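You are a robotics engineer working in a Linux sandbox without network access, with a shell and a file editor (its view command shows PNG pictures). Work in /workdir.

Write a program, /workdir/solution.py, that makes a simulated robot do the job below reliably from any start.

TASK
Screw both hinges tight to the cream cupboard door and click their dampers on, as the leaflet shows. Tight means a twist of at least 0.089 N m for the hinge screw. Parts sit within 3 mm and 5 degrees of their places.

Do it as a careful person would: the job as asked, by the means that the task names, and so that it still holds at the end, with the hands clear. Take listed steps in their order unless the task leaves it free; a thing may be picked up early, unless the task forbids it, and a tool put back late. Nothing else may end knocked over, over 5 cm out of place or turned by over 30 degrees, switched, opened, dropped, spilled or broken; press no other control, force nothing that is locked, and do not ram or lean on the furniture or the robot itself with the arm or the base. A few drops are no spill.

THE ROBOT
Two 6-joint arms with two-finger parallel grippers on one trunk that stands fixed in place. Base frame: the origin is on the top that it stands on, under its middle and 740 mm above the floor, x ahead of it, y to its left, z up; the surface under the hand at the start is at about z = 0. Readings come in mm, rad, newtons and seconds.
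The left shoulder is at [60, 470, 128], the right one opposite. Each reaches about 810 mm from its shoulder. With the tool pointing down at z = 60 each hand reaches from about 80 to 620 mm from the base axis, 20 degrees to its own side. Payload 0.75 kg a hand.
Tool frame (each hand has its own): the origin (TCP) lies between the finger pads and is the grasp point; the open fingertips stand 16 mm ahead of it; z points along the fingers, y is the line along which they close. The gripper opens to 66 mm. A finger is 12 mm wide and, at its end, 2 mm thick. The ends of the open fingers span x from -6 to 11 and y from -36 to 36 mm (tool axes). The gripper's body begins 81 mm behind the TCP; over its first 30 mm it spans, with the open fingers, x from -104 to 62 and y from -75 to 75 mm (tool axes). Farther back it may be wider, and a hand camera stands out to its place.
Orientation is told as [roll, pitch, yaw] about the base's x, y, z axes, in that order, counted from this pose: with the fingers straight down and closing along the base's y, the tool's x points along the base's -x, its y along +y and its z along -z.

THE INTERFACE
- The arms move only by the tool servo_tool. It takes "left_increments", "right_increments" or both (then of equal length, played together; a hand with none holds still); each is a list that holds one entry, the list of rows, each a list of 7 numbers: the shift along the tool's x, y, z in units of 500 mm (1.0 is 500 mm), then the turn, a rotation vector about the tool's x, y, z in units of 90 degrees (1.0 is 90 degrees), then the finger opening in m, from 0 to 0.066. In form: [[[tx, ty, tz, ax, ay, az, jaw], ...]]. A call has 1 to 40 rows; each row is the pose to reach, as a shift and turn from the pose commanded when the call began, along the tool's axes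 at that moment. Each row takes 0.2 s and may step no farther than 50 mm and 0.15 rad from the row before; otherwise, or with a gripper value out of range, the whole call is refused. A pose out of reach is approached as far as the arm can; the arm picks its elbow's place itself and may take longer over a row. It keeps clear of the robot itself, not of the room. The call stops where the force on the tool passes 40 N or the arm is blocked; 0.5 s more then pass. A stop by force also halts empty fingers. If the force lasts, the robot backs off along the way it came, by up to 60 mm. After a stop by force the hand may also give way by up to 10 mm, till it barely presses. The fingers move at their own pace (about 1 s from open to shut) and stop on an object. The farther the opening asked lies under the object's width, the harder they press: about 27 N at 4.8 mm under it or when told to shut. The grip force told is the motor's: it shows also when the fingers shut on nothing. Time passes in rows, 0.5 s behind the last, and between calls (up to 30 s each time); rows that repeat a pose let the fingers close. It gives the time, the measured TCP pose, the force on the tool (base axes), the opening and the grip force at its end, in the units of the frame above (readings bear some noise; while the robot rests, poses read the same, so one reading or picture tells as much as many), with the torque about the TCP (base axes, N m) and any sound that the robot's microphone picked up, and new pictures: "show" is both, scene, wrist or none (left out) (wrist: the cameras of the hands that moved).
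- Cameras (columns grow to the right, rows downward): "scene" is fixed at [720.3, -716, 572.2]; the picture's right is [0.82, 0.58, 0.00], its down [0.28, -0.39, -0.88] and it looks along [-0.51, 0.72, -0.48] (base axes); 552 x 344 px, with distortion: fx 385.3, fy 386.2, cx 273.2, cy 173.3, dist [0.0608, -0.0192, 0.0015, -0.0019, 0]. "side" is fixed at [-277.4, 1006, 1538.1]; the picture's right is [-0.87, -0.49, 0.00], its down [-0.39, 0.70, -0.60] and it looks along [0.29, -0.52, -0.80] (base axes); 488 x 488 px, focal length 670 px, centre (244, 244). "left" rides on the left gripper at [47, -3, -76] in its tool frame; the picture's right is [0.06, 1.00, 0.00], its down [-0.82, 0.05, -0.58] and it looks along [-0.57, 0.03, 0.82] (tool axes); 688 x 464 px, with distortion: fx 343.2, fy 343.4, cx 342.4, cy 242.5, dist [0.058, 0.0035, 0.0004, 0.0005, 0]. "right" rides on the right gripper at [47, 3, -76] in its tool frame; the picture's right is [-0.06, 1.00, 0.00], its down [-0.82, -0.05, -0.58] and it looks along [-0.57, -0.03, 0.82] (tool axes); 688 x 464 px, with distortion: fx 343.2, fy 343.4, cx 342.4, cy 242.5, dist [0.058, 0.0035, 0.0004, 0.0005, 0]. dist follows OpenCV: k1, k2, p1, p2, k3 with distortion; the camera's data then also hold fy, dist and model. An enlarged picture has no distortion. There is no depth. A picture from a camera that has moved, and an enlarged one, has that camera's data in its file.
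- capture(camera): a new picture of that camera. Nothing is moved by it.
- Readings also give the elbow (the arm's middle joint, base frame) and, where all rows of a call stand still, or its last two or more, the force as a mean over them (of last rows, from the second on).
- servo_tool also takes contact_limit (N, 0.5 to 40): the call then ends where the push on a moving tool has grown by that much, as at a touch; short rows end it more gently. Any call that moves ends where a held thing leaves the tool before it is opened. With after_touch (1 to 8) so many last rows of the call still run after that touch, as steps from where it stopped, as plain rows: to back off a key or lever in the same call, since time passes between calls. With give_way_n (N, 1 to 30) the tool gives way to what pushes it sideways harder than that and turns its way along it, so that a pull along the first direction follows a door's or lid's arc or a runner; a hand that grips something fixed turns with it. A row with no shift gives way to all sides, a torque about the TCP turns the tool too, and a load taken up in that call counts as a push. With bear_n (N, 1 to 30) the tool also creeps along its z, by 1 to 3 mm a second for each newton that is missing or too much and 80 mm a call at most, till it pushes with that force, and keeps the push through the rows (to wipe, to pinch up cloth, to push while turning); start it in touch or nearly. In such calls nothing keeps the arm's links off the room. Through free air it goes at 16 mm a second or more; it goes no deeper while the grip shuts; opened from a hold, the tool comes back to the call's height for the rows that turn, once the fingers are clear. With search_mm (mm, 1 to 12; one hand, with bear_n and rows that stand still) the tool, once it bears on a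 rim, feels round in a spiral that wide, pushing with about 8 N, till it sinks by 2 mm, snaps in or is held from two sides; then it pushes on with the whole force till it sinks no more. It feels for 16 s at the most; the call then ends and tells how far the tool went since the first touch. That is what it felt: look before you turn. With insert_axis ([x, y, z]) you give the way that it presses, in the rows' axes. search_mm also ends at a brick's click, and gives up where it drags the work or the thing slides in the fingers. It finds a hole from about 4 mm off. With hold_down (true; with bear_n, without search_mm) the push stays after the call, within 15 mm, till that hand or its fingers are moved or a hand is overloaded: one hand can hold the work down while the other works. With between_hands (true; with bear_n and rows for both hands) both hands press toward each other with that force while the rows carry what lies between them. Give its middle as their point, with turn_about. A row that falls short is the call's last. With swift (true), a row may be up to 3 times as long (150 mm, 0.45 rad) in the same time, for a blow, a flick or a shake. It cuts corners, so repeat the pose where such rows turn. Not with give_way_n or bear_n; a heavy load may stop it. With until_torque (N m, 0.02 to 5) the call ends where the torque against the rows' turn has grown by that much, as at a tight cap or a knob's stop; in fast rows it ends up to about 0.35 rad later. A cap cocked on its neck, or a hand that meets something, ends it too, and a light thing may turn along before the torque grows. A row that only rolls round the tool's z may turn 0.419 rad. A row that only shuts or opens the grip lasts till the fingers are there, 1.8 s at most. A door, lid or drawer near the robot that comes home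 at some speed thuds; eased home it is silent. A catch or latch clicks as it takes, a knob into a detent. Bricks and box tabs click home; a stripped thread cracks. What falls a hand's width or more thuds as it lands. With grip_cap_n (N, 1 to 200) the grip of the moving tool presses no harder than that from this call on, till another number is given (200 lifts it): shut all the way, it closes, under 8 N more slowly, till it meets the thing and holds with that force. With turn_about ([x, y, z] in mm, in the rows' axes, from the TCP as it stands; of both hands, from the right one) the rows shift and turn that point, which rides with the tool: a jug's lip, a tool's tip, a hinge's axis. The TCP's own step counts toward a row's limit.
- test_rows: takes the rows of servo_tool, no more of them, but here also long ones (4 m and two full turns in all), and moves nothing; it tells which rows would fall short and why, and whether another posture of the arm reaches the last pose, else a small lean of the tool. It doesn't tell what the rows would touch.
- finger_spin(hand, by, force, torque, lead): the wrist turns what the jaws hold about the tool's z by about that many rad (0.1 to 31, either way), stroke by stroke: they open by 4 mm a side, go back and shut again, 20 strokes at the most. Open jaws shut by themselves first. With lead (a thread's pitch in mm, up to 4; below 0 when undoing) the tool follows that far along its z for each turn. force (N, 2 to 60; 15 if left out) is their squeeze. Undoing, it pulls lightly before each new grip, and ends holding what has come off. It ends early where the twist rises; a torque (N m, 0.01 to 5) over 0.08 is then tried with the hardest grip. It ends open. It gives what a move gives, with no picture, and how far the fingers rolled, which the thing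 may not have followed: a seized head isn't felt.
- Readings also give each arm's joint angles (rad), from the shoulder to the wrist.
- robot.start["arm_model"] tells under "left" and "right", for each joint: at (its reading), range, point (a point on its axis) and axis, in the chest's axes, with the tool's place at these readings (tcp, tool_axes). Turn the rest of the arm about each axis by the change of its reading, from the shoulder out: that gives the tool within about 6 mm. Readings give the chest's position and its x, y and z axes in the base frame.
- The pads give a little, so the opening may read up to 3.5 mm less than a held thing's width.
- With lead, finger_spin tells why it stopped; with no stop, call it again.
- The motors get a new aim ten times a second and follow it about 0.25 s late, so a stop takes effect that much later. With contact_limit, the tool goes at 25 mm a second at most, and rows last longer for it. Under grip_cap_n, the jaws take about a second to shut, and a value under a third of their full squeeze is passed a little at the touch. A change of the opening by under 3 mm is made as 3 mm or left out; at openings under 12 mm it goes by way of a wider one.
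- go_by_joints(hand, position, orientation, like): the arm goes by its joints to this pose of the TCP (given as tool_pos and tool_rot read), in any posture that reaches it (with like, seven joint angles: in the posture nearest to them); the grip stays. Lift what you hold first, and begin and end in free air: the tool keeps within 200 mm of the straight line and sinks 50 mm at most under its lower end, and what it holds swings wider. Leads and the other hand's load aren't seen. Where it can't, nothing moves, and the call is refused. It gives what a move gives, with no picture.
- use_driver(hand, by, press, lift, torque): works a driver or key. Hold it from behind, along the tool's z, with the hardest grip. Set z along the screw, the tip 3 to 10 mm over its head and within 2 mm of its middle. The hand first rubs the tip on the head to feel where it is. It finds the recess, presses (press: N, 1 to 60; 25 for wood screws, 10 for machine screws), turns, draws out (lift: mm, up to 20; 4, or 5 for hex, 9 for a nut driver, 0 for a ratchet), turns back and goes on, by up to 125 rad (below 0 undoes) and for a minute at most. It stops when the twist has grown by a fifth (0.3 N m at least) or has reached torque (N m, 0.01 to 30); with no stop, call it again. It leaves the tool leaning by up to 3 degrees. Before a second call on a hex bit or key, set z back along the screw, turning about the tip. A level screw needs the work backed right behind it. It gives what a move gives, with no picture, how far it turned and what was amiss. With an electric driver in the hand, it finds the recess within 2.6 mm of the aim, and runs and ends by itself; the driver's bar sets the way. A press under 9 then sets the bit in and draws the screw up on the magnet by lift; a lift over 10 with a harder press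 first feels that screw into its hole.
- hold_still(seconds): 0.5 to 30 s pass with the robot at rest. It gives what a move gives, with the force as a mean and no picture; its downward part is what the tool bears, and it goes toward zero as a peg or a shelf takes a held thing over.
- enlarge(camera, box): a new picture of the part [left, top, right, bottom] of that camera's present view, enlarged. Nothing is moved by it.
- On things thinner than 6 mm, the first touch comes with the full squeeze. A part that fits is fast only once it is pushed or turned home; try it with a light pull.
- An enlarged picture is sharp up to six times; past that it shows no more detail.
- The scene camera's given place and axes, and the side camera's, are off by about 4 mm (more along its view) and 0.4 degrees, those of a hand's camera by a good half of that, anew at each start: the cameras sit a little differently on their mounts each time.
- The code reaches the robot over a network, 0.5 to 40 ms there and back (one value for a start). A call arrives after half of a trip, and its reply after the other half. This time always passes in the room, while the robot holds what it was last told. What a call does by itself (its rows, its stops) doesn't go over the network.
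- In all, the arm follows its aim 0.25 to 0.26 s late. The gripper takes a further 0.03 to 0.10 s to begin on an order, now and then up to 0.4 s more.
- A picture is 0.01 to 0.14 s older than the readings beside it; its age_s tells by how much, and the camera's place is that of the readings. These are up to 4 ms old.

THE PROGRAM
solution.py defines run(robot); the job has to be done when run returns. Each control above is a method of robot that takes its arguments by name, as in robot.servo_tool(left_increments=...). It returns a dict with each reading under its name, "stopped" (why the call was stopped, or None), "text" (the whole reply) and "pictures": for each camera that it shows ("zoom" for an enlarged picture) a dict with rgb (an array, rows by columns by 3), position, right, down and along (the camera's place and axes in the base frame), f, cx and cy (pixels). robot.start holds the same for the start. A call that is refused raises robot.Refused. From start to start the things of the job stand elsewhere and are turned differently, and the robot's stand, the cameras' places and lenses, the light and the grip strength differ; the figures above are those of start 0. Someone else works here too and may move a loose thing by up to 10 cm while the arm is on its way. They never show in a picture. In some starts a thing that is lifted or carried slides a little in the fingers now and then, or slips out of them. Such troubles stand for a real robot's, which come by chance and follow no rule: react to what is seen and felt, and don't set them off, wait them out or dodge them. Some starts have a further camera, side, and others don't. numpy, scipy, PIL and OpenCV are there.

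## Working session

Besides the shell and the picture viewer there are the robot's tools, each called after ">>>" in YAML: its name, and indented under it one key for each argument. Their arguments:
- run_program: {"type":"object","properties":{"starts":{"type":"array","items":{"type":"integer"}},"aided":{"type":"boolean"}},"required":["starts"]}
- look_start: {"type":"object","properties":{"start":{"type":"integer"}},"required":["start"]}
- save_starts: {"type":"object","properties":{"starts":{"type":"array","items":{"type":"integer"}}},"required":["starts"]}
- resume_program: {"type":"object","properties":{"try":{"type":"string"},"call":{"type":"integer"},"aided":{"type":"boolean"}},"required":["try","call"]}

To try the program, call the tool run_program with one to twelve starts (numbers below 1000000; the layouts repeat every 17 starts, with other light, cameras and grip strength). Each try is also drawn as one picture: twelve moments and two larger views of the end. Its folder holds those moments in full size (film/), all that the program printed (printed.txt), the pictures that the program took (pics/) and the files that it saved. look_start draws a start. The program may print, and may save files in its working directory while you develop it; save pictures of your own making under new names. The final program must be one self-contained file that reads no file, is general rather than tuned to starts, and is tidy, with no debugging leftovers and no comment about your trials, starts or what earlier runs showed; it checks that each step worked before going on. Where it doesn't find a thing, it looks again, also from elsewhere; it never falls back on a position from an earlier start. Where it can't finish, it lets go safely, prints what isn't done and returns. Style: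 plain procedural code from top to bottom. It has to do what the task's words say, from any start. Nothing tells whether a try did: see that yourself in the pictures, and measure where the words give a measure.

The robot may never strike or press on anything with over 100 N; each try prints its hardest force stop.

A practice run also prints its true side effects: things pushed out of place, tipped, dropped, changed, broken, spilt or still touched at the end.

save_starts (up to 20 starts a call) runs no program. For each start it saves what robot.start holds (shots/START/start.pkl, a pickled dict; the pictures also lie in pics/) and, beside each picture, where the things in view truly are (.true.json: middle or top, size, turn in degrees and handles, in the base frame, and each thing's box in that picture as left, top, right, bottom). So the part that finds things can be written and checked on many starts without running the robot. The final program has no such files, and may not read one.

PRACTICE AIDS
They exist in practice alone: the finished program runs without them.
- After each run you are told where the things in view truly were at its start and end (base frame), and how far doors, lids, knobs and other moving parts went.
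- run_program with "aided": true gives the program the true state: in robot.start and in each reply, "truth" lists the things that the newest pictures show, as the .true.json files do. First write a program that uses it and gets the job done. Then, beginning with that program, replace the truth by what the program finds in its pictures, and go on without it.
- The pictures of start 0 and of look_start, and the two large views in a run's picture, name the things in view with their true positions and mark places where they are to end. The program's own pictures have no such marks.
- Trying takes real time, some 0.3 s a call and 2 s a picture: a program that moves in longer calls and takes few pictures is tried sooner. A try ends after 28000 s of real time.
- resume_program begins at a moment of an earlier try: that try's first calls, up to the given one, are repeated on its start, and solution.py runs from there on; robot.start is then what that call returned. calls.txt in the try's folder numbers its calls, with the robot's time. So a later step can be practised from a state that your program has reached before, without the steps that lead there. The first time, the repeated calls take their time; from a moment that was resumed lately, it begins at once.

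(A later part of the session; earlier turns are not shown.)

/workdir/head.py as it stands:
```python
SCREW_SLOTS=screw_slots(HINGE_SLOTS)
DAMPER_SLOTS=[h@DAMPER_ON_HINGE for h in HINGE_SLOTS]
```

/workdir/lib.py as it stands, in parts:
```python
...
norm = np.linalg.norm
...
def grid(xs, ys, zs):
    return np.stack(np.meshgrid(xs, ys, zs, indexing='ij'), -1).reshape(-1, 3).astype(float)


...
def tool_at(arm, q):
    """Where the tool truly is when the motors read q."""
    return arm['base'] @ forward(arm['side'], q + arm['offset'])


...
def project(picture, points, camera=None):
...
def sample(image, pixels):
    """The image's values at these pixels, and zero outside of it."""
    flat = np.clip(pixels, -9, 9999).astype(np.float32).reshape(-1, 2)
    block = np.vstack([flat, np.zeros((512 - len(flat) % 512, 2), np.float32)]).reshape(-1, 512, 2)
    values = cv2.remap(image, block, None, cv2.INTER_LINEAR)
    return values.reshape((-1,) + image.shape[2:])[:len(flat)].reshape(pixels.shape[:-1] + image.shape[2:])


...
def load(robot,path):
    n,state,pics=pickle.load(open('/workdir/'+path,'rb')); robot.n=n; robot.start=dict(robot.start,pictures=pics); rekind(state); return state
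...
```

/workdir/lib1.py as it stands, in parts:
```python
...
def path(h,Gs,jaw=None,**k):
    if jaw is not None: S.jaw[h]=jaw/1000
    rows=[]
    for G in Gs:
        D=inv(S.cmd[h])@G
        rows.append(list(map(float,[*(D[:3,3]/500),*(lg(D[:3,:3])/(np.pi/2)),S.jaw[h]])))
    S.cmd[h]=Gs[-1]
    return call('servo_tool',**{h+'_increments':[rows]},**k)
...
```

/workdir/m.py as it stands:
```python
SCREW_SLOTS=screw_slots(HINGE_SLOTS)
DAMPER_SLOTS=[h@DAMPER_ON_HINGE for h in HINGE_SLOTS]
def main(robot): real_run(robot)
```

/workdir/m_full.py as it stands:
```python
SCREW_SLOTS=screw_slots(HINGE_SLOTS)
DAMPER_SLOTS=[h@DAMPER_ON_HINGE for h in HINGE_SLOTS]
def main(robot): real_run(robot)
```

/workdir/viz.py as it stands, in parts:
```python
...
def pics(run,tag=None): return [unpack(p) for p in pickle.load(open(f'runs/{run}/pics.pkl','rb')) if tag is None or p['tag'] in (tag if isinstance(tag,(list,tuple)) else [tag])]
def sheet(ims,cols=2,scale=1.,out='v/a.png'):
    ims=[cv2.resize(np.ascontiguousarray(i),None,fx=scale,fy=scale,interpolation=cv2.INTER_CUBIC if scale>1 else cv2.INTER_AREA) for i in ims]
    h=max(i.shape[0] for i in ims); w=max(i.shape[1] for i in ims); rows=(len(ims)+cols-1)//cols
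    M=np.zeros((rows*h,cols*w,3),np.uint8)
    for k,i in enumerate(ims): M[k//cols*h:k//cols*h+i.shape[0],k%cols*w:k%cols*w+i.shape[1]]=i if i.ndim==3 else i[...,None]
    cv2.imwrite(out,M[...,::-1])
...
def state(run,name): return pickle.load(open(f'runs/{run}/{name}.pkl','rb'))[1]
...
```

>>> run_program:
  starts: [400,401,402,403,404,405,406,407,408,409,410,411]

```text
start 400: the program ran to its end; ended at 1527 s after 674 calls; force stops 0; side effects: none; picture: runs/065_start400/film.png
truly, at the start (base frame, mm): cup hinge middle [269.0, 404.0, 11.0], turned 38.0 degrees; cup hinge middle [288.0, 233.0, 15.0], turned -73.0 degrees; hinge damper middle [504.0, 347.0, 9.0], turned 18.0 degrees; hinge damper middle [412.0, 225.0, 9.0], turned 0.0 degrees; hinge screw middle [313.0, -326.0, 3.0], turned -57.0 degrees; electric cross screwdriver middle [412.0, -288.0, 159.0], turned -62.0 degrees; way bar (green end pushed in: it drives in; red: o middle [408.0, -290.0, 108.0], slid to 5.0 (shut -5.0, open 5.0); cupboard door middle [430.0, -20.0, 9.0], turned -90.0 degrees; electric cross screwdriver shaft middle [413.0, -288.0, 55.0], turned to 0.0 degrees (shut 0.0, open 360.0); cross screwdriver middle [453.0, -361.0, 101.0], turned -62.0 degrees; tool block middle [433.0, -325.0, 35.0], turned -62.0 degrees; leaflet middle [692.0, -6.0, 133.0], turned -90.0 degrees
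truly, at the end (base frame, mm): cup hinge middle [295.0, -120.0, 22.0], turned -90.0 degrees; cup hinge middle [295.0, 79.0, 22.0], turned -90.0 degrees; hinge damper middle [286.0, 79.0, 40.0], turned -90.0 degrees; hinge screw middle [336.0, -145.0, 14.0], turned 99.0 degrees; hinge screw middle [336.0, 55.0, 14.0], turned -43.0 degrees; hinge damper middle [286.0, -120.0, 40.0], turned -90.0 degrees; electric cross screwdriver middle [411.0, -290.0, 159.0], turned -62.0 degrees; cross screwdriver middle [453.0, -361.0, 101.0], turned -62.0 degrees; way bar (green end pushed in: it drives in; red: o middle [408.0, -292.0, 108.0], slid to 5.0 (shut -5.0, open 5.0); electric cross screwdriver shaft middle [413.0, -288.0, 55.0], turned to -9024.7 degrees (shut 0.0, open 360.0); tool block middle [433.0, -325.0, 35.0], turned -62.0 degrees; cupboard door middle [430.0, -21.0, 9.0], turned -90.0 degrees
truly, parts that move: way bar (green end pushed in: it drives in; red: o slides from -5 (shut) to 5 (open) mm: 5 at the start, 5 to 5 on the way, 5 at the end; electric cross screwdriver shaft turns from 0 (shut) to 360 (open) degrees: 0 at the start, -9024.7 to 0 on the way, -9024.7 at the end
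Both hinges are screwed tight and both dampers are on.

start 401: the program ran to its end; ended at 1823 s after 845 calls; force stops 1, the hardest at 40 N; side effects: none; picture: runs/065_start401/film.png
truly, at the start (base frame, mm): cup hinge middle [611.0, 331.0, 11.0], turned -79.0 degrees; cup hinge middle [182.0, 23.0, 11.0], turned -176.0 degrees; hinge damper middle [323.0, 263.0, 9.0], turned 161.0 degrees; hinge screw middle [315.0, -264.0, 3.0], turned 164.0 degrees; hinge screw middle [248.0, -183.0, 3.0], turned -94.0 degrees; hinge damper middle [420.0, 224.0, 9.0], turned -57.0 degrees; hinge screw middle [77.0, -283.0, 3.0], turned -161.0 degrees; hinge screw middle [194.0, -438.0, 3.0], turned -146.0 degrees; electric cross screwdriver middle [461.0, -321.0, 159.0], turned -124.0 degrees; cupboard door middle [430.0, -20.0, 9.0], turned -90.0 degrees; way bar (green end pushed in: it drives in; red: o middle [457.0, -319.0, 108.0], slid to 5.0 (shut -5.0, open 5.0); electric cross screwdriver shaft middle [462.0, -322.0, 55.0], turned to 0.0 degrees (shut 0.0, open 360.0); cross screwdriver middle [414.0, -391.0, 101.0], turned -125.0 degrees; tool block middle [438.0, -357.0, 35.0], turned -125.0 degrees; leaflet middle [707.0, -17.0, 133.0], turned -90.0 degrees
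truly, at the end (base frame, mm): cup hinge middle [294.0, -121.0, 22.0], turned -90.0 degrees; cup hinge middle [295.0, 80.0, 22.0], turned -90.0 degrees; hinge damper middle [286.0, -121.0, 40.0], turned -90.0 degrees; hinge screw middle [336.0, 55.0, 14.0], turned -107.0 degrees; hinge screw middle [336.0, 103.0, 14.0], turned -167.0 degrees; hinge damper middle [286.0, 80.0, 40.0], turned -90.0 degrees; cross screwdriver middle [415.0, -391.0, 101.0], turned -124.0 degrees; electric cross screwdriver middle [460.0, -322.0, 159.0], turned -124.0 degrees; way bar (green end pushed in: it drives in; red: o middle [457.0, -319.0, 108.0], slid to 5.0 (shut -5.0, open 5.0); tool block middle [438.0, -357.0, 35.0], turned -124.0 degrees; electric cross screwdriver shaft middle [462.0, -323.0, 55.0], turned to -8997.5 degrees (shut 0.0, open 360.0); cupboard door middle [430.0, -21.0, 9.0], turned -90.0 degrees
truly, parts that move: way bar (green end pushed in: it drives in; red: o slides from -5 (shut) to 5 (open) mm: 5 at the start, 5 to 5 on the way, 5 at the end; electric cross screwdriver shaft turns from 0 (shut) to 360 (open) degrees: 0 at the start, -8997.5 to 0 on the way, -8997.5 at the end
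Both hinges are screwed tight and both dampers are on.

start 402: the program ran to its end; ended at 1309 s after 570 calls; force stops 0; side effects: none; picture: runs/065_start402/film.png
truly, at the start (base frame, mm): cup hinge middle [288.0, 452.0, 15.0], turned -13.0 degrees; cup hinge middle [202.0, 34.0, 11.0], turned -102.0 degrees; hinge damper middle [160.0, 130.0, 9.0], turned 73.0 degrees; hinge screw middle [207.0, -152.0, 3.0], turned 177.0 degrees; hinge damper middle [390.0, 413.0, 9.0], turned 106.0 degrees; hinge screw middle [328.0, -209.0, 3.0], turned -20.0 degrees; hinge screw middle [146.0, -38.0, 3.0], turned -88.0 degrees; electric cross screwdriver middle [448.0, -250.0, 159.0], turned -101.0 degrees; way bar (green end pushed in: it drives in; red: o middle [444.0, -249.0, 108.0], slid to 5.0 (shut -5.0, open 5.0); electric cross screwdriver shaft middle [449.0, -250.0, 55.0], turned to 0.0 degrees (shut 0.0, open 360.0); cross screwdriver middle [433.0, -333.0, 101.0], turned -101.0 degrees; cupboard door middle [430.0, 30.0, 9.0], turned -90.0 degrees; tool block middle [441.0, -292.0, 35.0], turned -101.0 degrees; leaflet middle [689.0, 27.0, 133.0], turned -89.0 degrees
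truly, at the end (base frame, mm): cup hinge middle [294.0, -70.0, 22.0], turned -90.0 degrees; cup hinge middle [295.0, 130.0, 22.0], turned -90.0 degrees; hinge damper middle [286.0, -70.0, 40.0], turned -90.0 degrees; hinge screw middle [336.0, 154.0, 14.0], turned 19.0 degrees; hinge damper middle [286.0, 130.0, 40.0], turned -90.0 degrees; hinge screw middle [336.0, -46.0, 14.0], turned 131.0 degrees; hinge screw middle [336.0, -94.0, 14.0], turned -109.0 degrees; cross screwdriver middle [433.0, -333.0, 101.0], turned -101.0 degrees; electric cross screwdriver middle [449.0, -248.0, 159.0], turned -106.0 degrees; way bar (green end pushed in: it drives in; red: o middle [444.0, -248.0, 108.0], slid to 5.0 (shut -5.0, open 5.0); cupboard door middle [430.0, 30.0, 9.0], turned -90.0 degrees; tool block middle [441.0, -292.0, 35.0], turned -101.0 degrees; electric cross screwdriver shaft middle [449.0, -250.0, 55.0], turned to -8982.5 degrees (shut 0.0, open 360.0)
truly, parts that move: way bar (green end pushed in: it drives in; red: o slides from -5 (shut) to 5 (open) mm: 5 at the start, 5 to 5 on the way, 5 at the end; electric cross screwdriver shaft turns from 0 (shut) to 360 (open) degrees: 0 at the start, -8982.5 to 0 on the way, -8982.5 at the end
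Both hinges are screwed tight and both dampers are on.

start 403: the program ran to its end; ended at 1356 s after 621 calls; force stops 0; side effects: none; picture: runs/065_start403/film.png
truly, at the start (base frame, mm): cup hinge middle [277.0, 386.0, 15.0], turned -18.0 degrees; cup hinge middle [412.0, 292.0, 11.0], turned 72.0 degrees; hinge damper middle [171.0, 113.0, 9.0], turned 101.0 degrees; hinge screw middle [206.0, -141.0, 3.0], turned -96.0 degrees; hinge screw middle [197.0, -345.0, 3.0], turned -23.0 degrees; hinge damper middle [637.0, 281.0, 9.0], turned -37.0 degrees; hinge screw middle [143.0, -347.0, 3.0], turned -164.0 degrees; electric cross screwdriver middle [491.0, -315.0, 159.0], turned -108.0 degrees; way bar (green end pushed in: it drives in; red: o middle [486.0, -313.0, 108.0], slid to 5.0 (shut -5.0, open 5.0); cross screwdriver middle [465.0, -395.0, 101.0], turned -108.0 degrees; electric cross screwdriver shaft middle [491.0, -315.0, 55.0], turned to 0.0 degrees (shut 0.0, open 360.0); tool block middle [478.0, -356.0, 35.0], turned -108.0 degrees; cupboard door middle [430.0, -20.0, 9.0], turned -90.0 degrees; leaflet middle [688.0, -48.0, 133.0], turned -91.0 degrees
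truly, at the end (base frame, mm): cup hinge middle [294.0, 80.0, 22.0], turned -90.0 degrees; cup hinge middle [294.0, -120.0, 22.0], turned -90.0 degrees; hinge damper middle [286.0, -120.0, 40.0], turned -90.0 degrees; hinge damper middle [286.0, 80.0, 40.0], turned -90.0 degrees; cross screwdriver middle [466.0, -395.0, 101.0], turned -108.0 degrees; electric cross screwdriver middle [490.0, -314.0, 159.0], turned -110.0 degrees; way bar (green end pushed in: it drives in; red: o middle [487.0, -313.0, 108.0], slid to 5.0 (shut -5.0, open 5.0); tool block middle [479.0, -356.0, 35.0], turned -108.0 degrees; electric cross screwdriver shaft middle [492.0, -315.0, 55.0], turned to -9209.4 degrees (shut 0.0, open 360.0); cupboard door middle [430.0, -20.0, 9.0], turned -90.0 degrees
truly, parts that move: way bar (green end pushed in: it drives in; red: o slides from -5 (shut) to 5 (open) mm: 5 at the start, 5 to 5 on the way, 5 at the end; electric cross screwdriver shaft turns from 0 (shut) to 360 (open) degrees: 0 at the start, -9209.5 to 0 on the way, -9209.4 at the end
Both hinges are screwed tight and both dampers are on.

start 404: the program ran to its end; ended at 1313 s after 567 calls; force stops 0; side effects: none; picture: runs/065_start404/film.png
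truly, at the start (base frame, mm): cup hinge middle [171.0, 238.0, 11.0], turned -168.0 degrees; cup hinge middle [468.0, 199.0, 11.0], turned 90.0 degrees; hinge damper middle [522.0, 326.0, 9.0], turned 60.0 degrees; hinge damper middle [473.0, 453.0, 9.0], turned -80.0 degrees; hinge screw middle [374.0, -273.0, 3.0], turned -126.0 degrees; hinge screw middle [315.0, -367.0, 3.0], turned -73.0 degrees; electric cross screwdriver middle [501.0, -276.0, 159.0], turned -112.0 degrees; way bar (green end pushed in: it drives in; red: o middle [497.0, -275.0, 108.0], slid to 5.0 (shut -5.0, open 5.0); cross screwdriver middle [471.0, -355.0, 101.0], turned -112.0 degrees; electric cross screwdriver shaft middle [502.0, -277.0, 55.0], turned to 0.0 degrees (shut 0.0, open 360.0); tool block middle [486.0, -316.0, 35.0], turned -112.0 degrees; cupboard door middle [430.0, -20.0, 9.0], turned -90.0 degrees; leaflet middle [691.0, 108.0, 133.0], turned -87.0 degrees
truly, at the end (base frame, mm): cup hinge middle [294.0, 80.0, 22.0], turned -91.0 degrees; cup hinge middle [294.0, -121.0, 22.0], turned -91.0 degrees; hinge damper middle [286.0, 80.0, 40.0], turned -90.0 degrees; hinge screw middle [335.0, 55.0, 14.0], turned -107.0 degrees; hinge damper middle [286.0, -120.0, 40.0], turned -90.0 degrees; hinge screw middle [335.0, 103.0, 14.0], turned -124.0 degrees; cross screwdriver middle [470.0, -355.0, 101.0], turned -111.0 degrees; electric cross screwdriver middle [503.0, -277.0, 159.0], turned -114.0 degrees; way bar (green end pushed in: it drives in; red: o middle [498.0, -275.0, 109.0], slid to 5.0 (shut -5.0, open 5.0); cupboard door middle [430.0, -20.0, 9.0], turned -90.0 degrees; tool block middle [485.0, -317.0, 35.0], turned -111.0 degrees; electric cross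 screwdriver shaft middle [501.0, -277.0, 55.0], turned to -8992.5 degrees (shut 0.0, open 360.0)
truly, parts that move: way bar (green end pushed in: it drives in; red: o slides from -5 (shut) to 5 (open) mm: 5 at the start, 5 to 5 on the way, 5 at the end; electric cross screwdriver shaft turns from 0 (shut) to 360 (open) degrees: 0 at the start, -8992.5 to 0 on the way, -8992.5 at the end
Both hinges are screwed tight and both dampers are on.

start 405: the program ran to its end; ended at 1498 s after 665 calls; force stops 0; side effects: none; picture: runs/065_start405/film.png
truly, at the start (base frame, mm): cup hinge middle [253.0, 414.0, 11.0], turned 107.0 degrees; cup hinge middle [352.0, 266.0, 11.0], turned 166.0 degrees; hinge damper middle [465.0, 296.0, 9.0], turned 96.0 degrees; hinge screw middle [314.0, -313.0, 3.0], turned -125.0 degrees; hinge damper middle [210.0, 102.0, 9.0], turned -85.0 degrees; hinge screw middle [233.0, -42.0, 3.0], turned 83.0 degrees; cupboard door middle [430.0, -70.0, 9.0], turned -90.0 degrees; electric cross screwdriver middle [415.0, -404.0, 159.0], turned -110.0 degrees; way bar (green end pushed in: it drives in; red: o middle [410.0, -403.0, 108.0], slid to 5.0 (shut -5.0, open 5.0); leaflet middle [684.0, -159.0, 133.0], turned -87.0 degrees; electric cross screwdriver shaft middle [415.0, -405.0, 55.0], turned to 0.0 degrees (shut 0.0, open 360.0); tool block middle [401.0, -445.0, 35.0], turned -110.0 degrees; cross screwdriver middle [387.0, -484.0, 101.0], turned -110.0 degrees
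truly, at the end (base frame, mm): cup hinge middle [294.0, 30.0, 22.0], turned -90.0 degrees; cup hinge middle [294.0, -170.0, 22.0], turned -90.0 degrees; hinge damper middle [286.0, 30.0, 40.0], turned -90.0 degrees; hinge damper middle [286.0, -170.0, 40.0], turned -90.0 degrees; electric cross screwdriver middle [414.0, -404.0, 159.0], turned -107.0 degrees; cross screwdriver middle [387.0, -484.0, 101.0], turned -110.0 degrees; way bar (green end pushed in: it drives in; red: o middle [410.0, -403.0, 108.0], slid to 5.0 (shut -5.0, open 5.0); electric cross screwdriver shaft middle [415.0, -405.0, 55.0], turned to -8911.5 degrees (shut 0.0, open 360.0); tool block middle [401.0, -446.0, 35.0], turned -110.0 degrees; cupboard door middle [430.0, -70.0, 9.0], turned -90.0 degrees
truly, parts that move: way bar (green end pushed in: it drives in; red: o slides from -5 (shut) to 5 (open) mm: 5 at the start, 5 to 5 on the way, 5 at the end; electric cross screwdriver shaft turns from 0 (shut) to 360 (open) degrees: 0 at the start, -8911.5 to 0 on the way, -8911.5 at the end
Both hinges are screwed tight and both dampers are on.

start 406: the program ran to its end; ended at 1605 s after 740 calls; force stops 0; side effects: none; picture: runs/065_start406/film.png
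truly, at the start (base frame, mm): cup hinge middle [407.0, 282.0, 11.0], turned -87.0 degrees; cup hinge middle [283.0, 406.0, 15.0], turned -41.0 degrees; hinge damper middle [534.0, 288.0, 9.0], turned -148.0 degrees; hinge damper middle [98.0, 88.0, 9.0], turned 158.0 degrees; hinge screw middle [283.0, -136.0, 3.0], turned -112.0 degrees; electric cross screwdriver middle [490.0, -330.0, 159.0], turned -120.0 degrees; way bar (green end pushed in: it drives in; red: o middle [486.0, -327.0, 108.0], slid to 5.0 (shut -5.0, open 5.0); cupboard door middle [430.0, -20.0, 9.0], turned -90.0 degrees; cross screwdriver middle [449.0, -403.0, 101.0], turned -120.0 degrees; tool block middle [470.0, -367.0, 35.0], turned -120.0 degrees; leaflet middle [701.0, 6.0, 133.0], turned -91.0 degrees
truly, at the end (base frame, mm): cup hinge middle [295.0, 80.0, 22.0], turned -91.0 degrees; cup hinge middle [294.0, -121.0, 22.0], turned -90.0 degrees; hinge damper middle [287.0, 80.0, 40.0], turned -90.0 degrees; hinge damper middle [285.0, -121.0, 40.0], turned -90.0 degrees; hinge screw middle [335.0, -96.0, 14.0], turned -24.0 degrees; hinge screw middle [336.0, 56.0, 14.0], turned 17.0 degrees; cross screwdriver middle [449.0, -403.0, 101.0], turned -120.0 degrees; electric cross screwdriver middle [490.0, -328.0, 159.0], turned -113.0 degrees; way bar (green end pushed in: it drives in; red: o middle [486.0, -327.0, 108.0], slid to 5.0 (shut -5.0, open 5.0); tool block middle [470.0, -367.0, 35.0], turned -120.0 degrees; electric cross screwdriver shaft middle [491.0, -330.0, 55.0], turned to -9054.5 degrees (shut 0.0, open 360.0); cupboard door middle [430.0, -20.0, 9.0], turned -90.0 degrees
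truly, parts that move: way bar (green end pushed in: it drives in; red: o slides from -5 (shut) to 5 (open) mm: 5 at the start, 5 to 5 on the way, 5 at the end; electric cross screwdriver shaft turns from 0 (shut) to 360 (open) degrees: 0 at the start, -9054.5 to 0 on the way, -9054.5 at the end
Both hinges are screwed tight and both dampers are on.

start 407: the program ran to its end; ended at 2274 s after 938 calls; force stops 0; side effects: none; picture: runs/065_start407/film.png
truly, at the start (base frame, mm): cup hinge middle [238.0, 321.0, 15.0], turned 79.0 degrees; cup hinge middle [419.0, 385.0, 11.0], turned -116.0 degrees; hinge damper middle [505.0, 218.0, 9.0], turned 7.0 degrees; hinge screw middle [166.0, -133.0, 3.0], turned -178.0 degrees; hinge screw middle [145.0, -90.0, 3.0], turned -113.0 degrees; hinge damper middle [127.0, 76.0, 9.0], turned 87.0 degrees; hinge screw middle [285.0, -199.0, 9.0], turned -177.0 degrees; hinge screw middle [227.0, -191.0, 3.0], turned 43.0 degrees; cupboard door middle [430.0, -20.0, 9.0], turned -90.0 degrees; electric cross screwdriver middle [382.0, -319.0, 159.0], turned -81.0 degrees; way bar (green end pushed in: it drives in; red: o middle [377.0, -320.0, 108.0], slid to 5.0 (shut -5.0, open 5.0); electric cross screwdriver shaft middle [383.0, -319.0, 55.0], turned to 0.0 degrees (shut 0.0, open 360.0); cross screwdriver middle [395.0, -402.0, 101.0], turned -81.0 degrees; tool block middle [389.0, -362.0, 35.0], turned -81.0 degrees; leaflet middle [696.0, -27.0, 133.0], turned -90.0 degrees
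truly, at the end (base frame, mm): cup hinge middle [295.0, -120.0, 22.0], turned -91.0 degrees; cup hinge middle [295.0, 80.0, 22.0], turned -91.0 degrees; hinge damper middle [286.0, 80.0, 40.0], turned -90.0 degrees; hinge screw middle [324.0, -102.0, 22.0], turned -95.0 degrees; hinge screw middle [336.0, -144.0, 14.0], turned -56.0 degrees; hinge damper middle [287.0, -120.0, 40.0], turned -90.0 degrees; hinge screw middle [335.0, 104.0, 14.0], turned 121.0 degrees; hinge screw middle [336.0, -96.0, 14.0], turned 124.0 degrees; cross screwdriver middle [395.0, -402.0, 101.0], turned -81.0 degrees; electric cross screwdriver middle [380.0, -319.0, 159.0], turned -81.0 degrees; way bar (green end pushed in: it drives in; red: o middle [377.0, -320.0, 108.0], slid to 5.0 (shut -5.0, open 5.0); electric cross screwdriver shaft middle [383.0, -319.0, 55.0], turned to -6973.5 degrees (shut 0.0, open 360.0); tool block middle [389.0, -361.0, 35.0], turned -81.0 degrees; cupboard door middle [430.0, -20.0, 9.0], turned -90.0 degrees
truly, parts that move: way bar (green end pushed in: it drives in; red: o slides from -5 (shut) to 5 (open) mm: 5 at the start, 5 to 5 on the way, 5 at the end; electric cross screwdriver shaft turns from 0 (shut) to 360 (open) degrees: 0 at the start, -6973.5 to 0 on the way, -6973.5 at the end
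Not done: 1 screws to tighten

start 408: the program ran to its end; ended at 1387 s after 632 calls; force stops 0; side effects: none; picture: runs/065_start408/film.png
truly, at the start (base frame, mm): cup hinge middle [133.0, 316.0, 11.0], turned -147.0 degrees; cup hinge middle [365.0, 456.0, 11.0], turned 85.0 degrees; hinge damper middle [603.0, 325.0, 9.0], turned 45.0 degrees; hinge screw middle [131.0, -233.0, 4.0], turned 65.0 degrees; hinge screw middle [178.0, -354.0, 3.0], turned -100.0 degrees; hinge damper middle [415.0, 318.0, 9.0], turned 52.0 degrees; hinge screw middle [259.0, 43.0, 3.0], turned 25.0 degrees; hinge screw middle [126.0, -123.0, 4.0], turned 168.0 degrees; electric cross screwdriver middle [390.0, -228.0, 159.0], turned -57.0 degrees; way bar (green end pushed in: it drives in; red: o middle [387.0, -231.0, 108.0], slid to 5.0 (shut -5.0, open 5.0); cupboard door middle [430.0, 80.0, 9.0], turned -90.0 degrees; electric cross screwdriver shaft middle [391.0, -228.0, 55.0], turned to 0.0 degrees (shut 0.0, open 360.0); cross screwdriver middle [437.0, -299.0, 101.0], turned -57.0 degrees; tool block middle [414.0, -264.0, 35.0], turned -57.0 degrees; leaflet middle [687.0, 9.0, 133.0], turned -90.0 degrees
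truly, at the end (base frame, mm): cup hinge middle [294.0, -20.0, 22.0], turned -91.0 degrees; cup hinge middle [294.0, 179.0, 22.0], turned -90.0 degrees; hinge damper middle [286.0, 180.0, 40.0], turned -90.0 degrees; hinge screw middle [335.0, 203.0, 14.0], turned 9.0 degrees; hinge screw middle [335.0, 155.0, 14.0], turned -138.0 degrees; hinge damper middle [286.0, -20.0, 40.0], turned -90.0 degrees; hinge screw middle [335.0, 3.0, 14.0], turned 43.0 degrees; hinge screw middle [335.0, -45.0, 14.0], turned 146.0 degrees; cross screwdriver middle [436.0, -299.0, 101.0], turned -57.0 degrees; electric cross screwdriver middle [390.0, -231.0, 159.0], turned -57.0 degrees; way bar (green end pushed in: it drives in; red: o middle [386.0, -233.0, 108.0], slid to 5.0 (shut -5.0, open 5.0); cupboard door middle [430.0, 79.0, 9.0], turned -90.0 degrees; electric cross screwdriver shaft middle [391.0, -229.0, 55.0], turned to -8947.2 degrees (shut 0.0, open 360.0); tool block middle [414.0, -264.0, 35.0], turned -57.0 degrees
truly, parts that move: way bar (green end pushed in: it drives in; red: o slides from -5 (shut) to 5 (open) mm: 5 at the start, 5 to 5 on the way, 5 at the end; electric cross screwdriver shaft turns from 0 (shut) to 360 (open) degrees: 0 at the start, -8947.2 to 0 on the way, -8947.2 at the end
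Both hinges are screwed tight and both dampers are on.

start 409: the program ran to its end; ended at 1897 s after 886 calls; force stops 8, the hardest at 64 N; side effects: none; picture: runs/065_start409/film.png
truly, at the start (base frame, mm): cup hinge middle [264.0, 358.0, 15.0], turned -117.0 degrees; cup hinge middle [152.0, -45.0, 11.0], turned -5.0 degrees; hinge damper middle [560.0, 271.0, 9.0], turned 54.0 degrees; hinge screw middle [318.0, -244.0, 3.0], turned 6.0 degrees; hinge damper middle [388.0, 436.0, 9.0], turned -35.0 degrees; electric cross screwdriver middle [386.0, -332.0, 159.0], turned -96.0 degrees; cupboard door middle [430.0, -20.0, 9.0], turned -90.0 degrees; way bar (green end pushed in: it drives in; red: o middle [382.0, -332.0, 108.0], slid to 5.0 (shut -5.0, open 5.0); electric cross screwdriver shaft middle [387.0, -333.0, 55.0], turned to 0.0 degrees (shut 0.0, open 360.0); cross screwdriver middle [379.0, -416.0, 101.0], turned -96.0 degrees; tool block middle [383.0, -375.0, 35.0], turned -96.0 degrees; leaflet middle [701.0, -7.0, 133.0], turned -90.0 degrees
truly, at the end (base frame, mm): cup hinge middle [295.0, -120.0, 22.0], turned -90.0 degrees; cup hinge middle [294.0, 80.0, 22.0], turned -91.0 degrees; hinge damper middle [286.0, -120.0, 40.0], turned -90.0 degrees; hinge screw middle [336.0, -145.0, 14.0], turned -55.0 degrees; hinge screw middle [335.0, 103.0, 14.0], turned -86.0 degrees; hinge damper middle [286.0, 80.0, 40.0], turned -90.0 degrees; cross screwdriver middle [379.0, -416.0, 101.0], turned -96.0 degrees; electric cross screwdriver middle [390.0, -335.0, 159.0], turned -98.0 degrees; way bar (green end pushed in: it drives in; red: o middle [384.0, -334.0, 109.0], slid to 5.0 (shut -5.0, open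 5.0); electric cross screwdriver shaft middle [387.0, -333.0, 55.0], turned to -8849.5 degrees (shut 0.0, open 360.0); tool block middle [383.0, -375.0, 35.0], turned -96.0 degrees; cupboard door middle [430.0, -20.0, 9.0], turned -90.0 degrees
truly, parts that move: way bar (green end pushed in: it drives in; red: o slides from -5 (shut) to 5 (open) mm: 5 at the start, 5 to 5 on the way, 5 at the end; electric cross screwdriver shaft turns from 0 (shut) to 360 (open) degrees: 0 at the start, -8849.5 to 0 on the way, -8849.5 at the end
Both hinges are screwed tight and both dampers are on.

start 410: the program ran to its end; ended at 2052 s after 895 calls; force stops 0; side effects: none; picture: runs/065_start410/film.png
truly, at the start (base frame, mm): cup hinge middle [214.0, 290.0, 15.0], turned 109.0 degrees; cup hinge middle [443.0, 388.0, 11.0], turned 108.0 degrees; hinge damper middle [408.0, 202.0, 9.0], turned -174.0 degrees; hinge screw middle [259.0, -32.0, 3.0], turned -72.0 degrees; hinge damper middle [186.0, 37.0, 9.0], turned -37.0 degrees; hinge screw middle [412.0, -506.0, 3.0], turned 8.0 degrees; electric cross screwdriver middle [421.0, -286.0, 159.0], turned -101.0 degrees; way bar (green end pushed in: it drives in; red: o middle [417.0, -285.0, 108.0], slid to 5.0 (shut -5.0, open 5.0); cross screwdriver middle [407.0, -369.0, 101.0], turned -101.0 degrees; electric cross screwdriver shaft middle [422.0, -286.0, 55.0], turned to 0.0 degrees (shut 0.0, open 360.0); cupboard door middle [430.0, -20.0, 9.0], turned -90.0 degrees; tool block middle [415.0, -328.0, 35.0], turned -101.0 degrees; leaflet middle [689.0, 12.0, 133.0], turned -89.0 degrees
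truly, at the end (base frame, mm): cup hinge middle [295.0, 80.0, 22.0], turned -90.0 degrees; cup hinge middle [294.0, -120.0, 22.0], turned -90.0 degrees; hinge damper middle [286.0, 80.0, 40.0], turned -90.0 degrees; hinge screw middle [336.0, 104.0, 14.0], turned -137.0 degrees; hinge damper middle [286.0, -120.0, 40.0], turned -90.0 degrees; hinge screw middle [335.0, -144.0, 14.0], turned 13.0 degrees; cross screwdriver middle [407.0, -369.0, 101.0], turned -100.0 degrees; electric cross screwdriver middle [420.0, -285.0, 159.0], turned -104.0 degrees; way bar (green end pushed in: it drives in; red: o middle [416.0, -284.0, 108.0], slid to 5.0 (shut -5.0, open 5.0); tool block middle [414.0, -328.0, 35.0], turned -100.0 degrees; electric cross screwdriver shaft middle [422.0, -286.0, 55.0], turned to -9088.0 degrees (shut 0.0, open 360.0); cupboard door middle [430.0, -20.0, 9.0], turned -90.0 degrees
truly, parts that move: way bar (green end pushed in: it drives in; red: o slides from -5 (shut) to 5 (open) mm: 5 at the start, 5 to 5 on the way, 5 at the end; electric cross screwdriver shaft turns from 0 (shut) to 360 (open) degrees: 0 at the start, -9088 to 0 on the way, -9088 at the end
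Both hinges are screwed tight and both dampers are on.

start 411: the program ran to its end; ended at 2581 s after 1034 calls; force stops 0; side effects: none; picture: runs/065_start411/film.png
truly, at the start (base frame, mm): cup hinge middle [607.0, 213.0, 11.0], turned 86.0 degrees; cup hinge middle [279.0, 274.0, 15.0], turned -81.0 degrees; hinge damper middle [164.0, -66.0, 9.0], turned 170.0 degrees; hinge screw middle [394.0, -545.0, 3.0], turned -73.0 degrees; hinge damper middle [423.0, 265.0, 9.0], turned 70.0 degrees; electric cross screwdriver middle [395.0, -353.0, 159.0], turned -70.0 degrees; way bar (green end pushed in: it drives in; red: o middle [391.0, -355.0, 108.0], slid to 5.0 (shut -5.0, open 5.0); cross screwdriver middle [425.0, -432.0, 101.0], turned -70.0 degrees; electric cross screwdriver shaft middle [396.0, -353.0, 55.0], turned to 0.0 degrees (shut 0.0, open 360.0); tool block middle [411.0, -393.0, 35.0], turned -70.0 degrees; cupboard door middle [430.0, -70.0, 9.0], turned -90.0 degrees; leaflet middle [703.0, -156.0, 133.0], turned -91.0 degrees
truly, at the end (base frame, mm): cup hinge middle [294.0, -170.0, 22.0], turned -90.0 degrees; cup hinge middle [294.0, 30.0, 22.0], turned -90.0 degrees; hinge damper middle [286.0, -170.0, 40.0], turned -90.0 degrees; hinge screw middle [335.0, 54.0, 14.0], turned -96.0 degrees; hinge damper middle [286.0, 30.0, 40.0], turned -90.0 degrees; electric cross screwdriver middle [392.0, -353.0, 159.0], turned -64.0 degrees; cross screwdriver middle [425.0, -432.0, 101.0], turned -70.0 degrees; way bar (green end pushed in: it drives in; red: o middle [389.0, -355.0, 108.0], slid to 5.0 (shut -5.0, open 5.0); electric cross screwdriver shaft middle [395.0, -353.0, 55.0], turned to -9880.2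 degrees (shut 0.0, open 360.0); tool block middle [410.0, -393.0, 35.0], turned -70.0 degrees; cupboard door middle [429.0, -70.0, 9.0], turned -90.0 degrees
truly, parts that move: way bar (green end pushed in: it drives in; red: o slides from -5 (shut) to 5 (open) mm: 5 at the start, 5 to 5 on the way, 5 at the end; electric cross screwdriver shaft turns from 0 (shut) to 360 (open) degrees: 0 at the start, -9880.3 to 0 on the way, -9880.2 at the end
Both hinges are screwed tight and both dampers are on.
```

```bash
cd /workdir; ls runs/065_start407/film runs/065_start409/film | tr '\n' ' '; for s in 407 409 411; do python3 - $s <<'E'
import sys
L=[l.split() for l in open(f'runs/065_start{sys.argv[1]}/calls.txt')]
print(sys.argv[1],'go_by',[(l[0],l[1]) for l in L if l[3]=='go_by_joints'][2:],'captures',[l[0] for l in L if l[3]=='capture' and int(l[0])>125])
E
done
```

```text
runs/065_start407/film: 00_0s.png 01_60s.png 02_120s.png 03_210s.png 04_343s.png 05_546s.png 06_759s.png 07_995s.png 08_1229s.png 09_1520s.png 10_1878s.png 11_2274s.png  runs/065_start409/film: 00_0s.png 01_55s.png 02_94s.png 03_176s.png 04_294s.png 05_464s.png 06_637s.png 07_879s.png 08_1084s.png 09_1336s.png 10_1561s.png 11_1897s.png 407 go_by [('243', '582.8')] captures ['248', '251', '253', '582', '584', '586', '589', '591', '593', '596', '598', '600', '603', '624', '626', '628', '630', '632', '634', '638', '641', '643', '645', '672', '677', '770', '799', '801', '803', '805', '808', '811', '813', '816', '819', '821', '824', '846', '848', '850', '853', '856', '858', '862', '864', '866', '868']
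409 go_by [('430', '916.4'), ('448', '953.6'), ('458', '968.1'), ('475', '996.7'), ('495', '1035.4'), ('516', '1083.5'), ('526', '1102.9'), ('535', '1114.2'), ('676', '1408.9')] captures ['250', '252', '254', '673', '680', '686', '809']
411 go_by [] captures ['263', '265', '267', '435', '437', '439', '441', '443', '446', '448', '450', '452', '478', '480', '483', '486', '488', '492', '494', '496', '498', '519', '522', '524', '526', '528', '530', '533', '535', '537', '539', '564', '567', '569', '571', '574', '578', '581', '583', '586', '614', '616', '618', '621', '624', '627', '629', '631', '634', '636', '667', '670', '672', '674', '677', '680', '683', '685', '687', '690', '732', '734', '737', '739', '741', '744', '747', '749', '751', '816', '822', '979']
```

View /workdir/runs/065_start407/film.png

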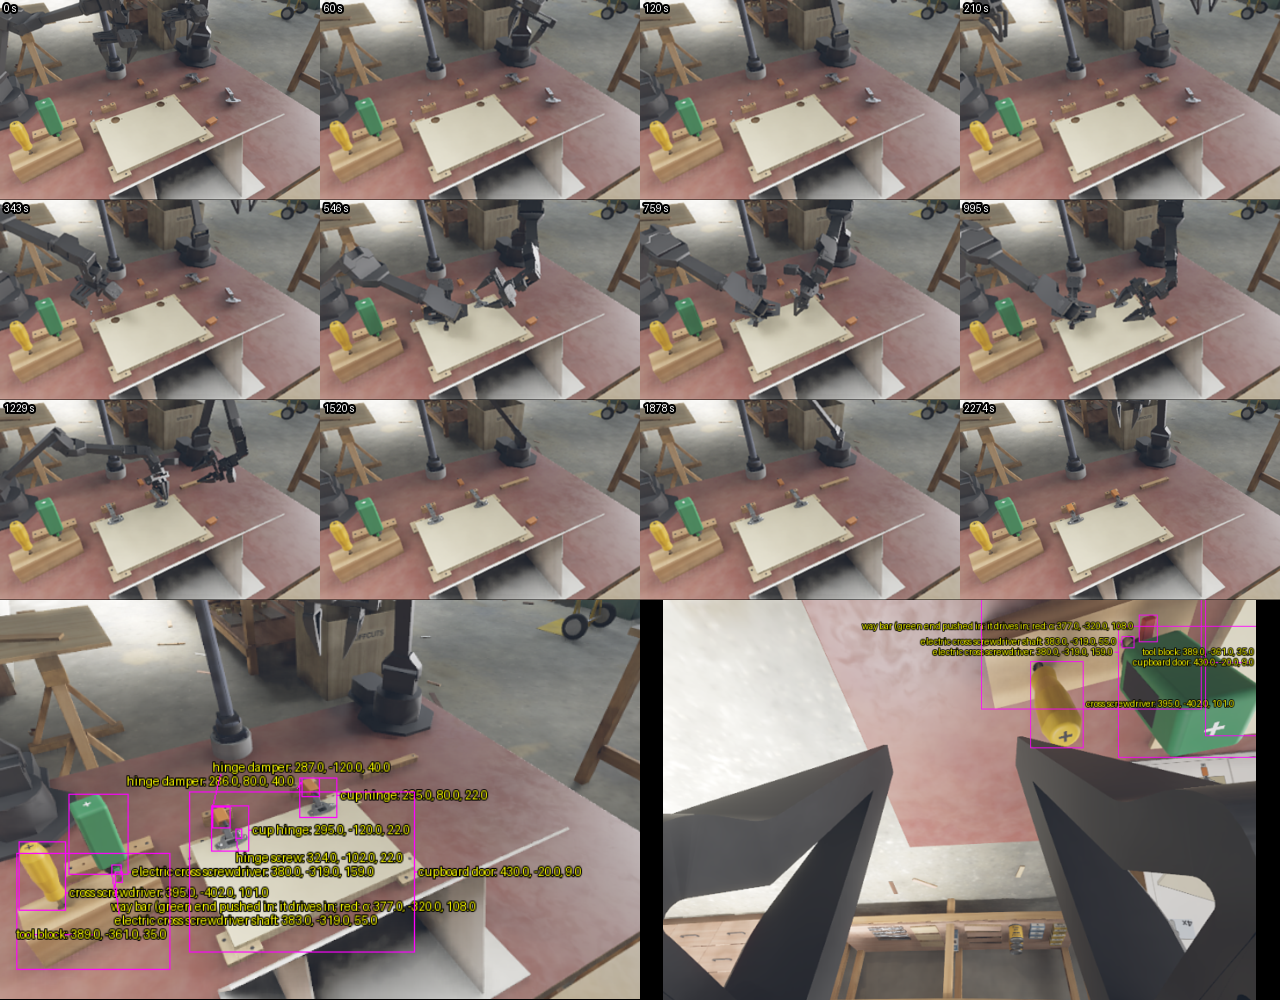

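```bash
cd /workdir; sed -n '222,256p' runs/065_start407/calls.txt | awk '{printf "%s@%s:%s ",$1,$2,substr($4,1,4)}'; echo; python3 - <<'E'
import json,glob,os,numpy as np,cv2
from viz import sheet
run='runs/065_start407'
L=[l.split() for l in open(run+'/calls.txt')]
calls=[int(l[0]) for l in L if l[3] in('capture','enlarge')]
fs=sorted([f for f in glob.glob(run+'/pics/*.png') if not os.path.basename(f).startswith('000')],key=lambda f:int(os.path.basename(f).split('_')[0]))
print(len(calls),len(fs))
ims=[]
for c,f in zip(calls,fs):
    if 222<=c<=258:
        im=cv2.imread(f)[...,::-1].copy(); im=cv2.resize(im,(688,464)); cv2.putText(im,str(c),(10,40),0,1.3,(255,255,0),3); ims.append(im); print(c,os.path.basename(f),end='; ')
sheet(ims[-12:],4,0.55)
E
```

```text
222@551.4:serv 223@551.4:enla 224@551.4:enla 225@553.0:serv 226@555.6:serv 227@558.1:serv 228@560.6:serv 229@563.2:serv 230@563.2:enla 231@563.3:enla 232@566.5:serv 233@569.0:serv 234@569.0:enla 235@569.1:enla 236@571.7:serv 237@573.0:serv 238@574.3:serv 239@578.3:serv 240@579.3:serv 241@580.8:serv 242@582.0:serv 243@582.8:go_b 244@589.6:serv 245@589.7:enla 246@595.6:serv 247@599.8:serv 248@599.9:capt 249@604.1:serv 250@608.9:serv 251@609.0:capt 252@610.5:serv 253@610.5:capt 254@615.3:serv 255@615.3:enla 256@621.6:serv 
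275 275
223 263_zoom.png; 224 264_zoom.png; 230 270_zoom.png; 231 271_zoom.png; 234 274_zoom.png; 235 275_zoom.png; 245 286_zoom.png; 248 289_left.png; 251 293_right.png; 253 295_right.png; 255 297_zoom.png; 257 299_zoom.png; 
```

View /workdir/v/a.png

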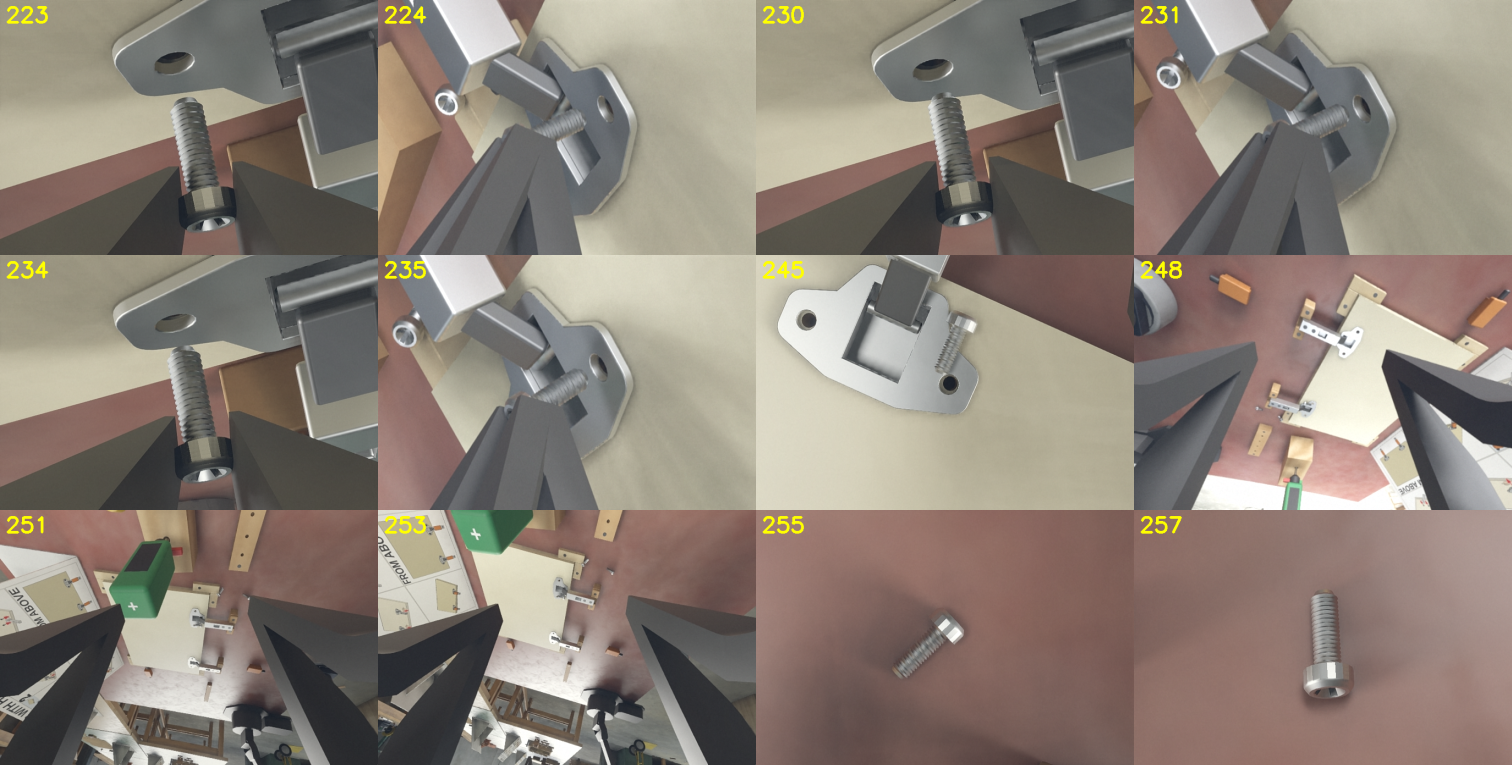

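```bash
cd /workdir; cat > pc.py <<'E'
import json,glob,os,sys,numpy as np,cv2
from viz import sheet
def run_pics(run):
    run='runs/'+run
    calls=[int(l.split()[0]) for l in open(run+'/calls.txt') if l.split()[3] in('capture','enlarge')]
    fs=sorted([f for f in glob.glob(run+'/pics/*.png') if not os.path.basename(f).startswith('000')],key=lambda f:int(os.path.basename(f).split('_')[0]))
    return dict(zip(calls,fs))
if __name__=='__main__':
    P=run_pics(sys.argv[1]); a,b=int(sys.argv[2]),int(sys.argv[3]); ims=[]
    for c,f in P.items():
        if a<=c<=b and (len(sys.argv)<6 or sys.argv[5] in f):
            im=cv2.resize(cv2.imread(f)[...,::-1].copy(),(688,464)); cv2.putText(im,str(c),(10,50),0,1.6,(255,255,0),3); ims.append(im)
            print(c,np.round(json.load(open(f[:-3]+'json'))['position']).astype(int),end='; ')
    cols=int(sys.argv[4]); sheet(ims,cols,min(2.1/cols,1))
E
python3 pc.py 065_start409 415 545 5
```

```text
415 [ 242 -187  186]; 417 [ 216 -188  132]; 432 [ 200 -185  197]; 435 [ 220 -119  144]; 450 [ 230 -159  183]; 452 [ 228 -143  143]; 460 [ 229 -174  202]; 462 [ 221 -100  136]; 477 [ 254 -136  180]; 480 [ 214 -171  140]; 482 [ 211 -194  128]; 497 [ 220 -154  197]; 500 [ 224 -128  143]; 503 [ 198 -167  137]; 518 [ 197 -155  192]; 520 [ 213 -114  142]; 528 [ 210 -114  202]; 530 [ 224 -141  145]; 537 [ 221 -112  179]; 540 [ 208 -135  146]; 
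```

View /workdir/v/a.png

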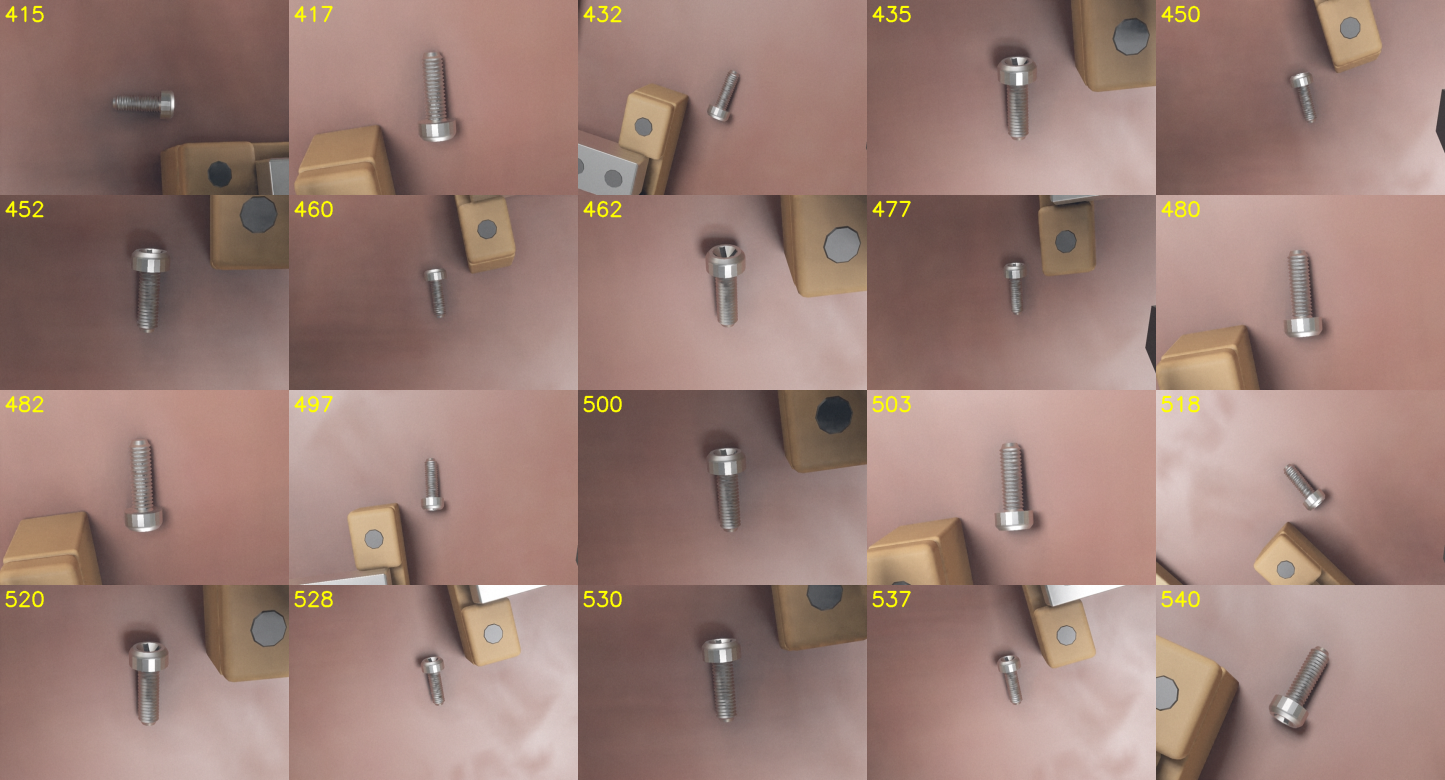

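```bash
cd /workdir; cp m_full.py m.py; cat src/[a-z]_*.py dev.py head.py > lib.py; python3 - <<'E'
from viz import *
run='064_start336'; j=state(run,'cal')
P=[p for p in pics(run,'view_door')]
for p in P:
    a=j['arms'][p['side']]; p['pose']=tool_at(a,p['q'])@a['mount']
T=np.array([-185,-100,15.])
sc=[]
for p in P:
    u=project(p,T+grid([-12,12],[-30,30],[0])); ok=(sample(p['free'],u)>0.9).all(); e=p['pose'][:3,3]
    if ok: sc.append((norm(e-T),p))
sc.sort(key=lambda x:x[0]); ims=[]
for d,p in sc[:6]:
    print(p['n'],p['pose'][:3,3]-T); u=project(p,T).astype(int); h=int(343*48/d)
    M=np.array([[240/h,0,240-u[0]*240/h],[0,240/h,240-u[1]*240/h]]); ims.append(cv2.warpAffine(p['rgb'],M,(480,480),flags=cv2.INTER_CUBIC))
sheet(ims,3)
E
```

```text
97 [-62.39 -14.65 171.67]
81 [ 89.11 -90.48 173.59]
79 [ 110.65 -200.41  170.97]
104 [129.56 229.02 172.52]
29 [ -49.1  -172.07  356.6 ]
100 [-22.74 367.78 153.83]
```

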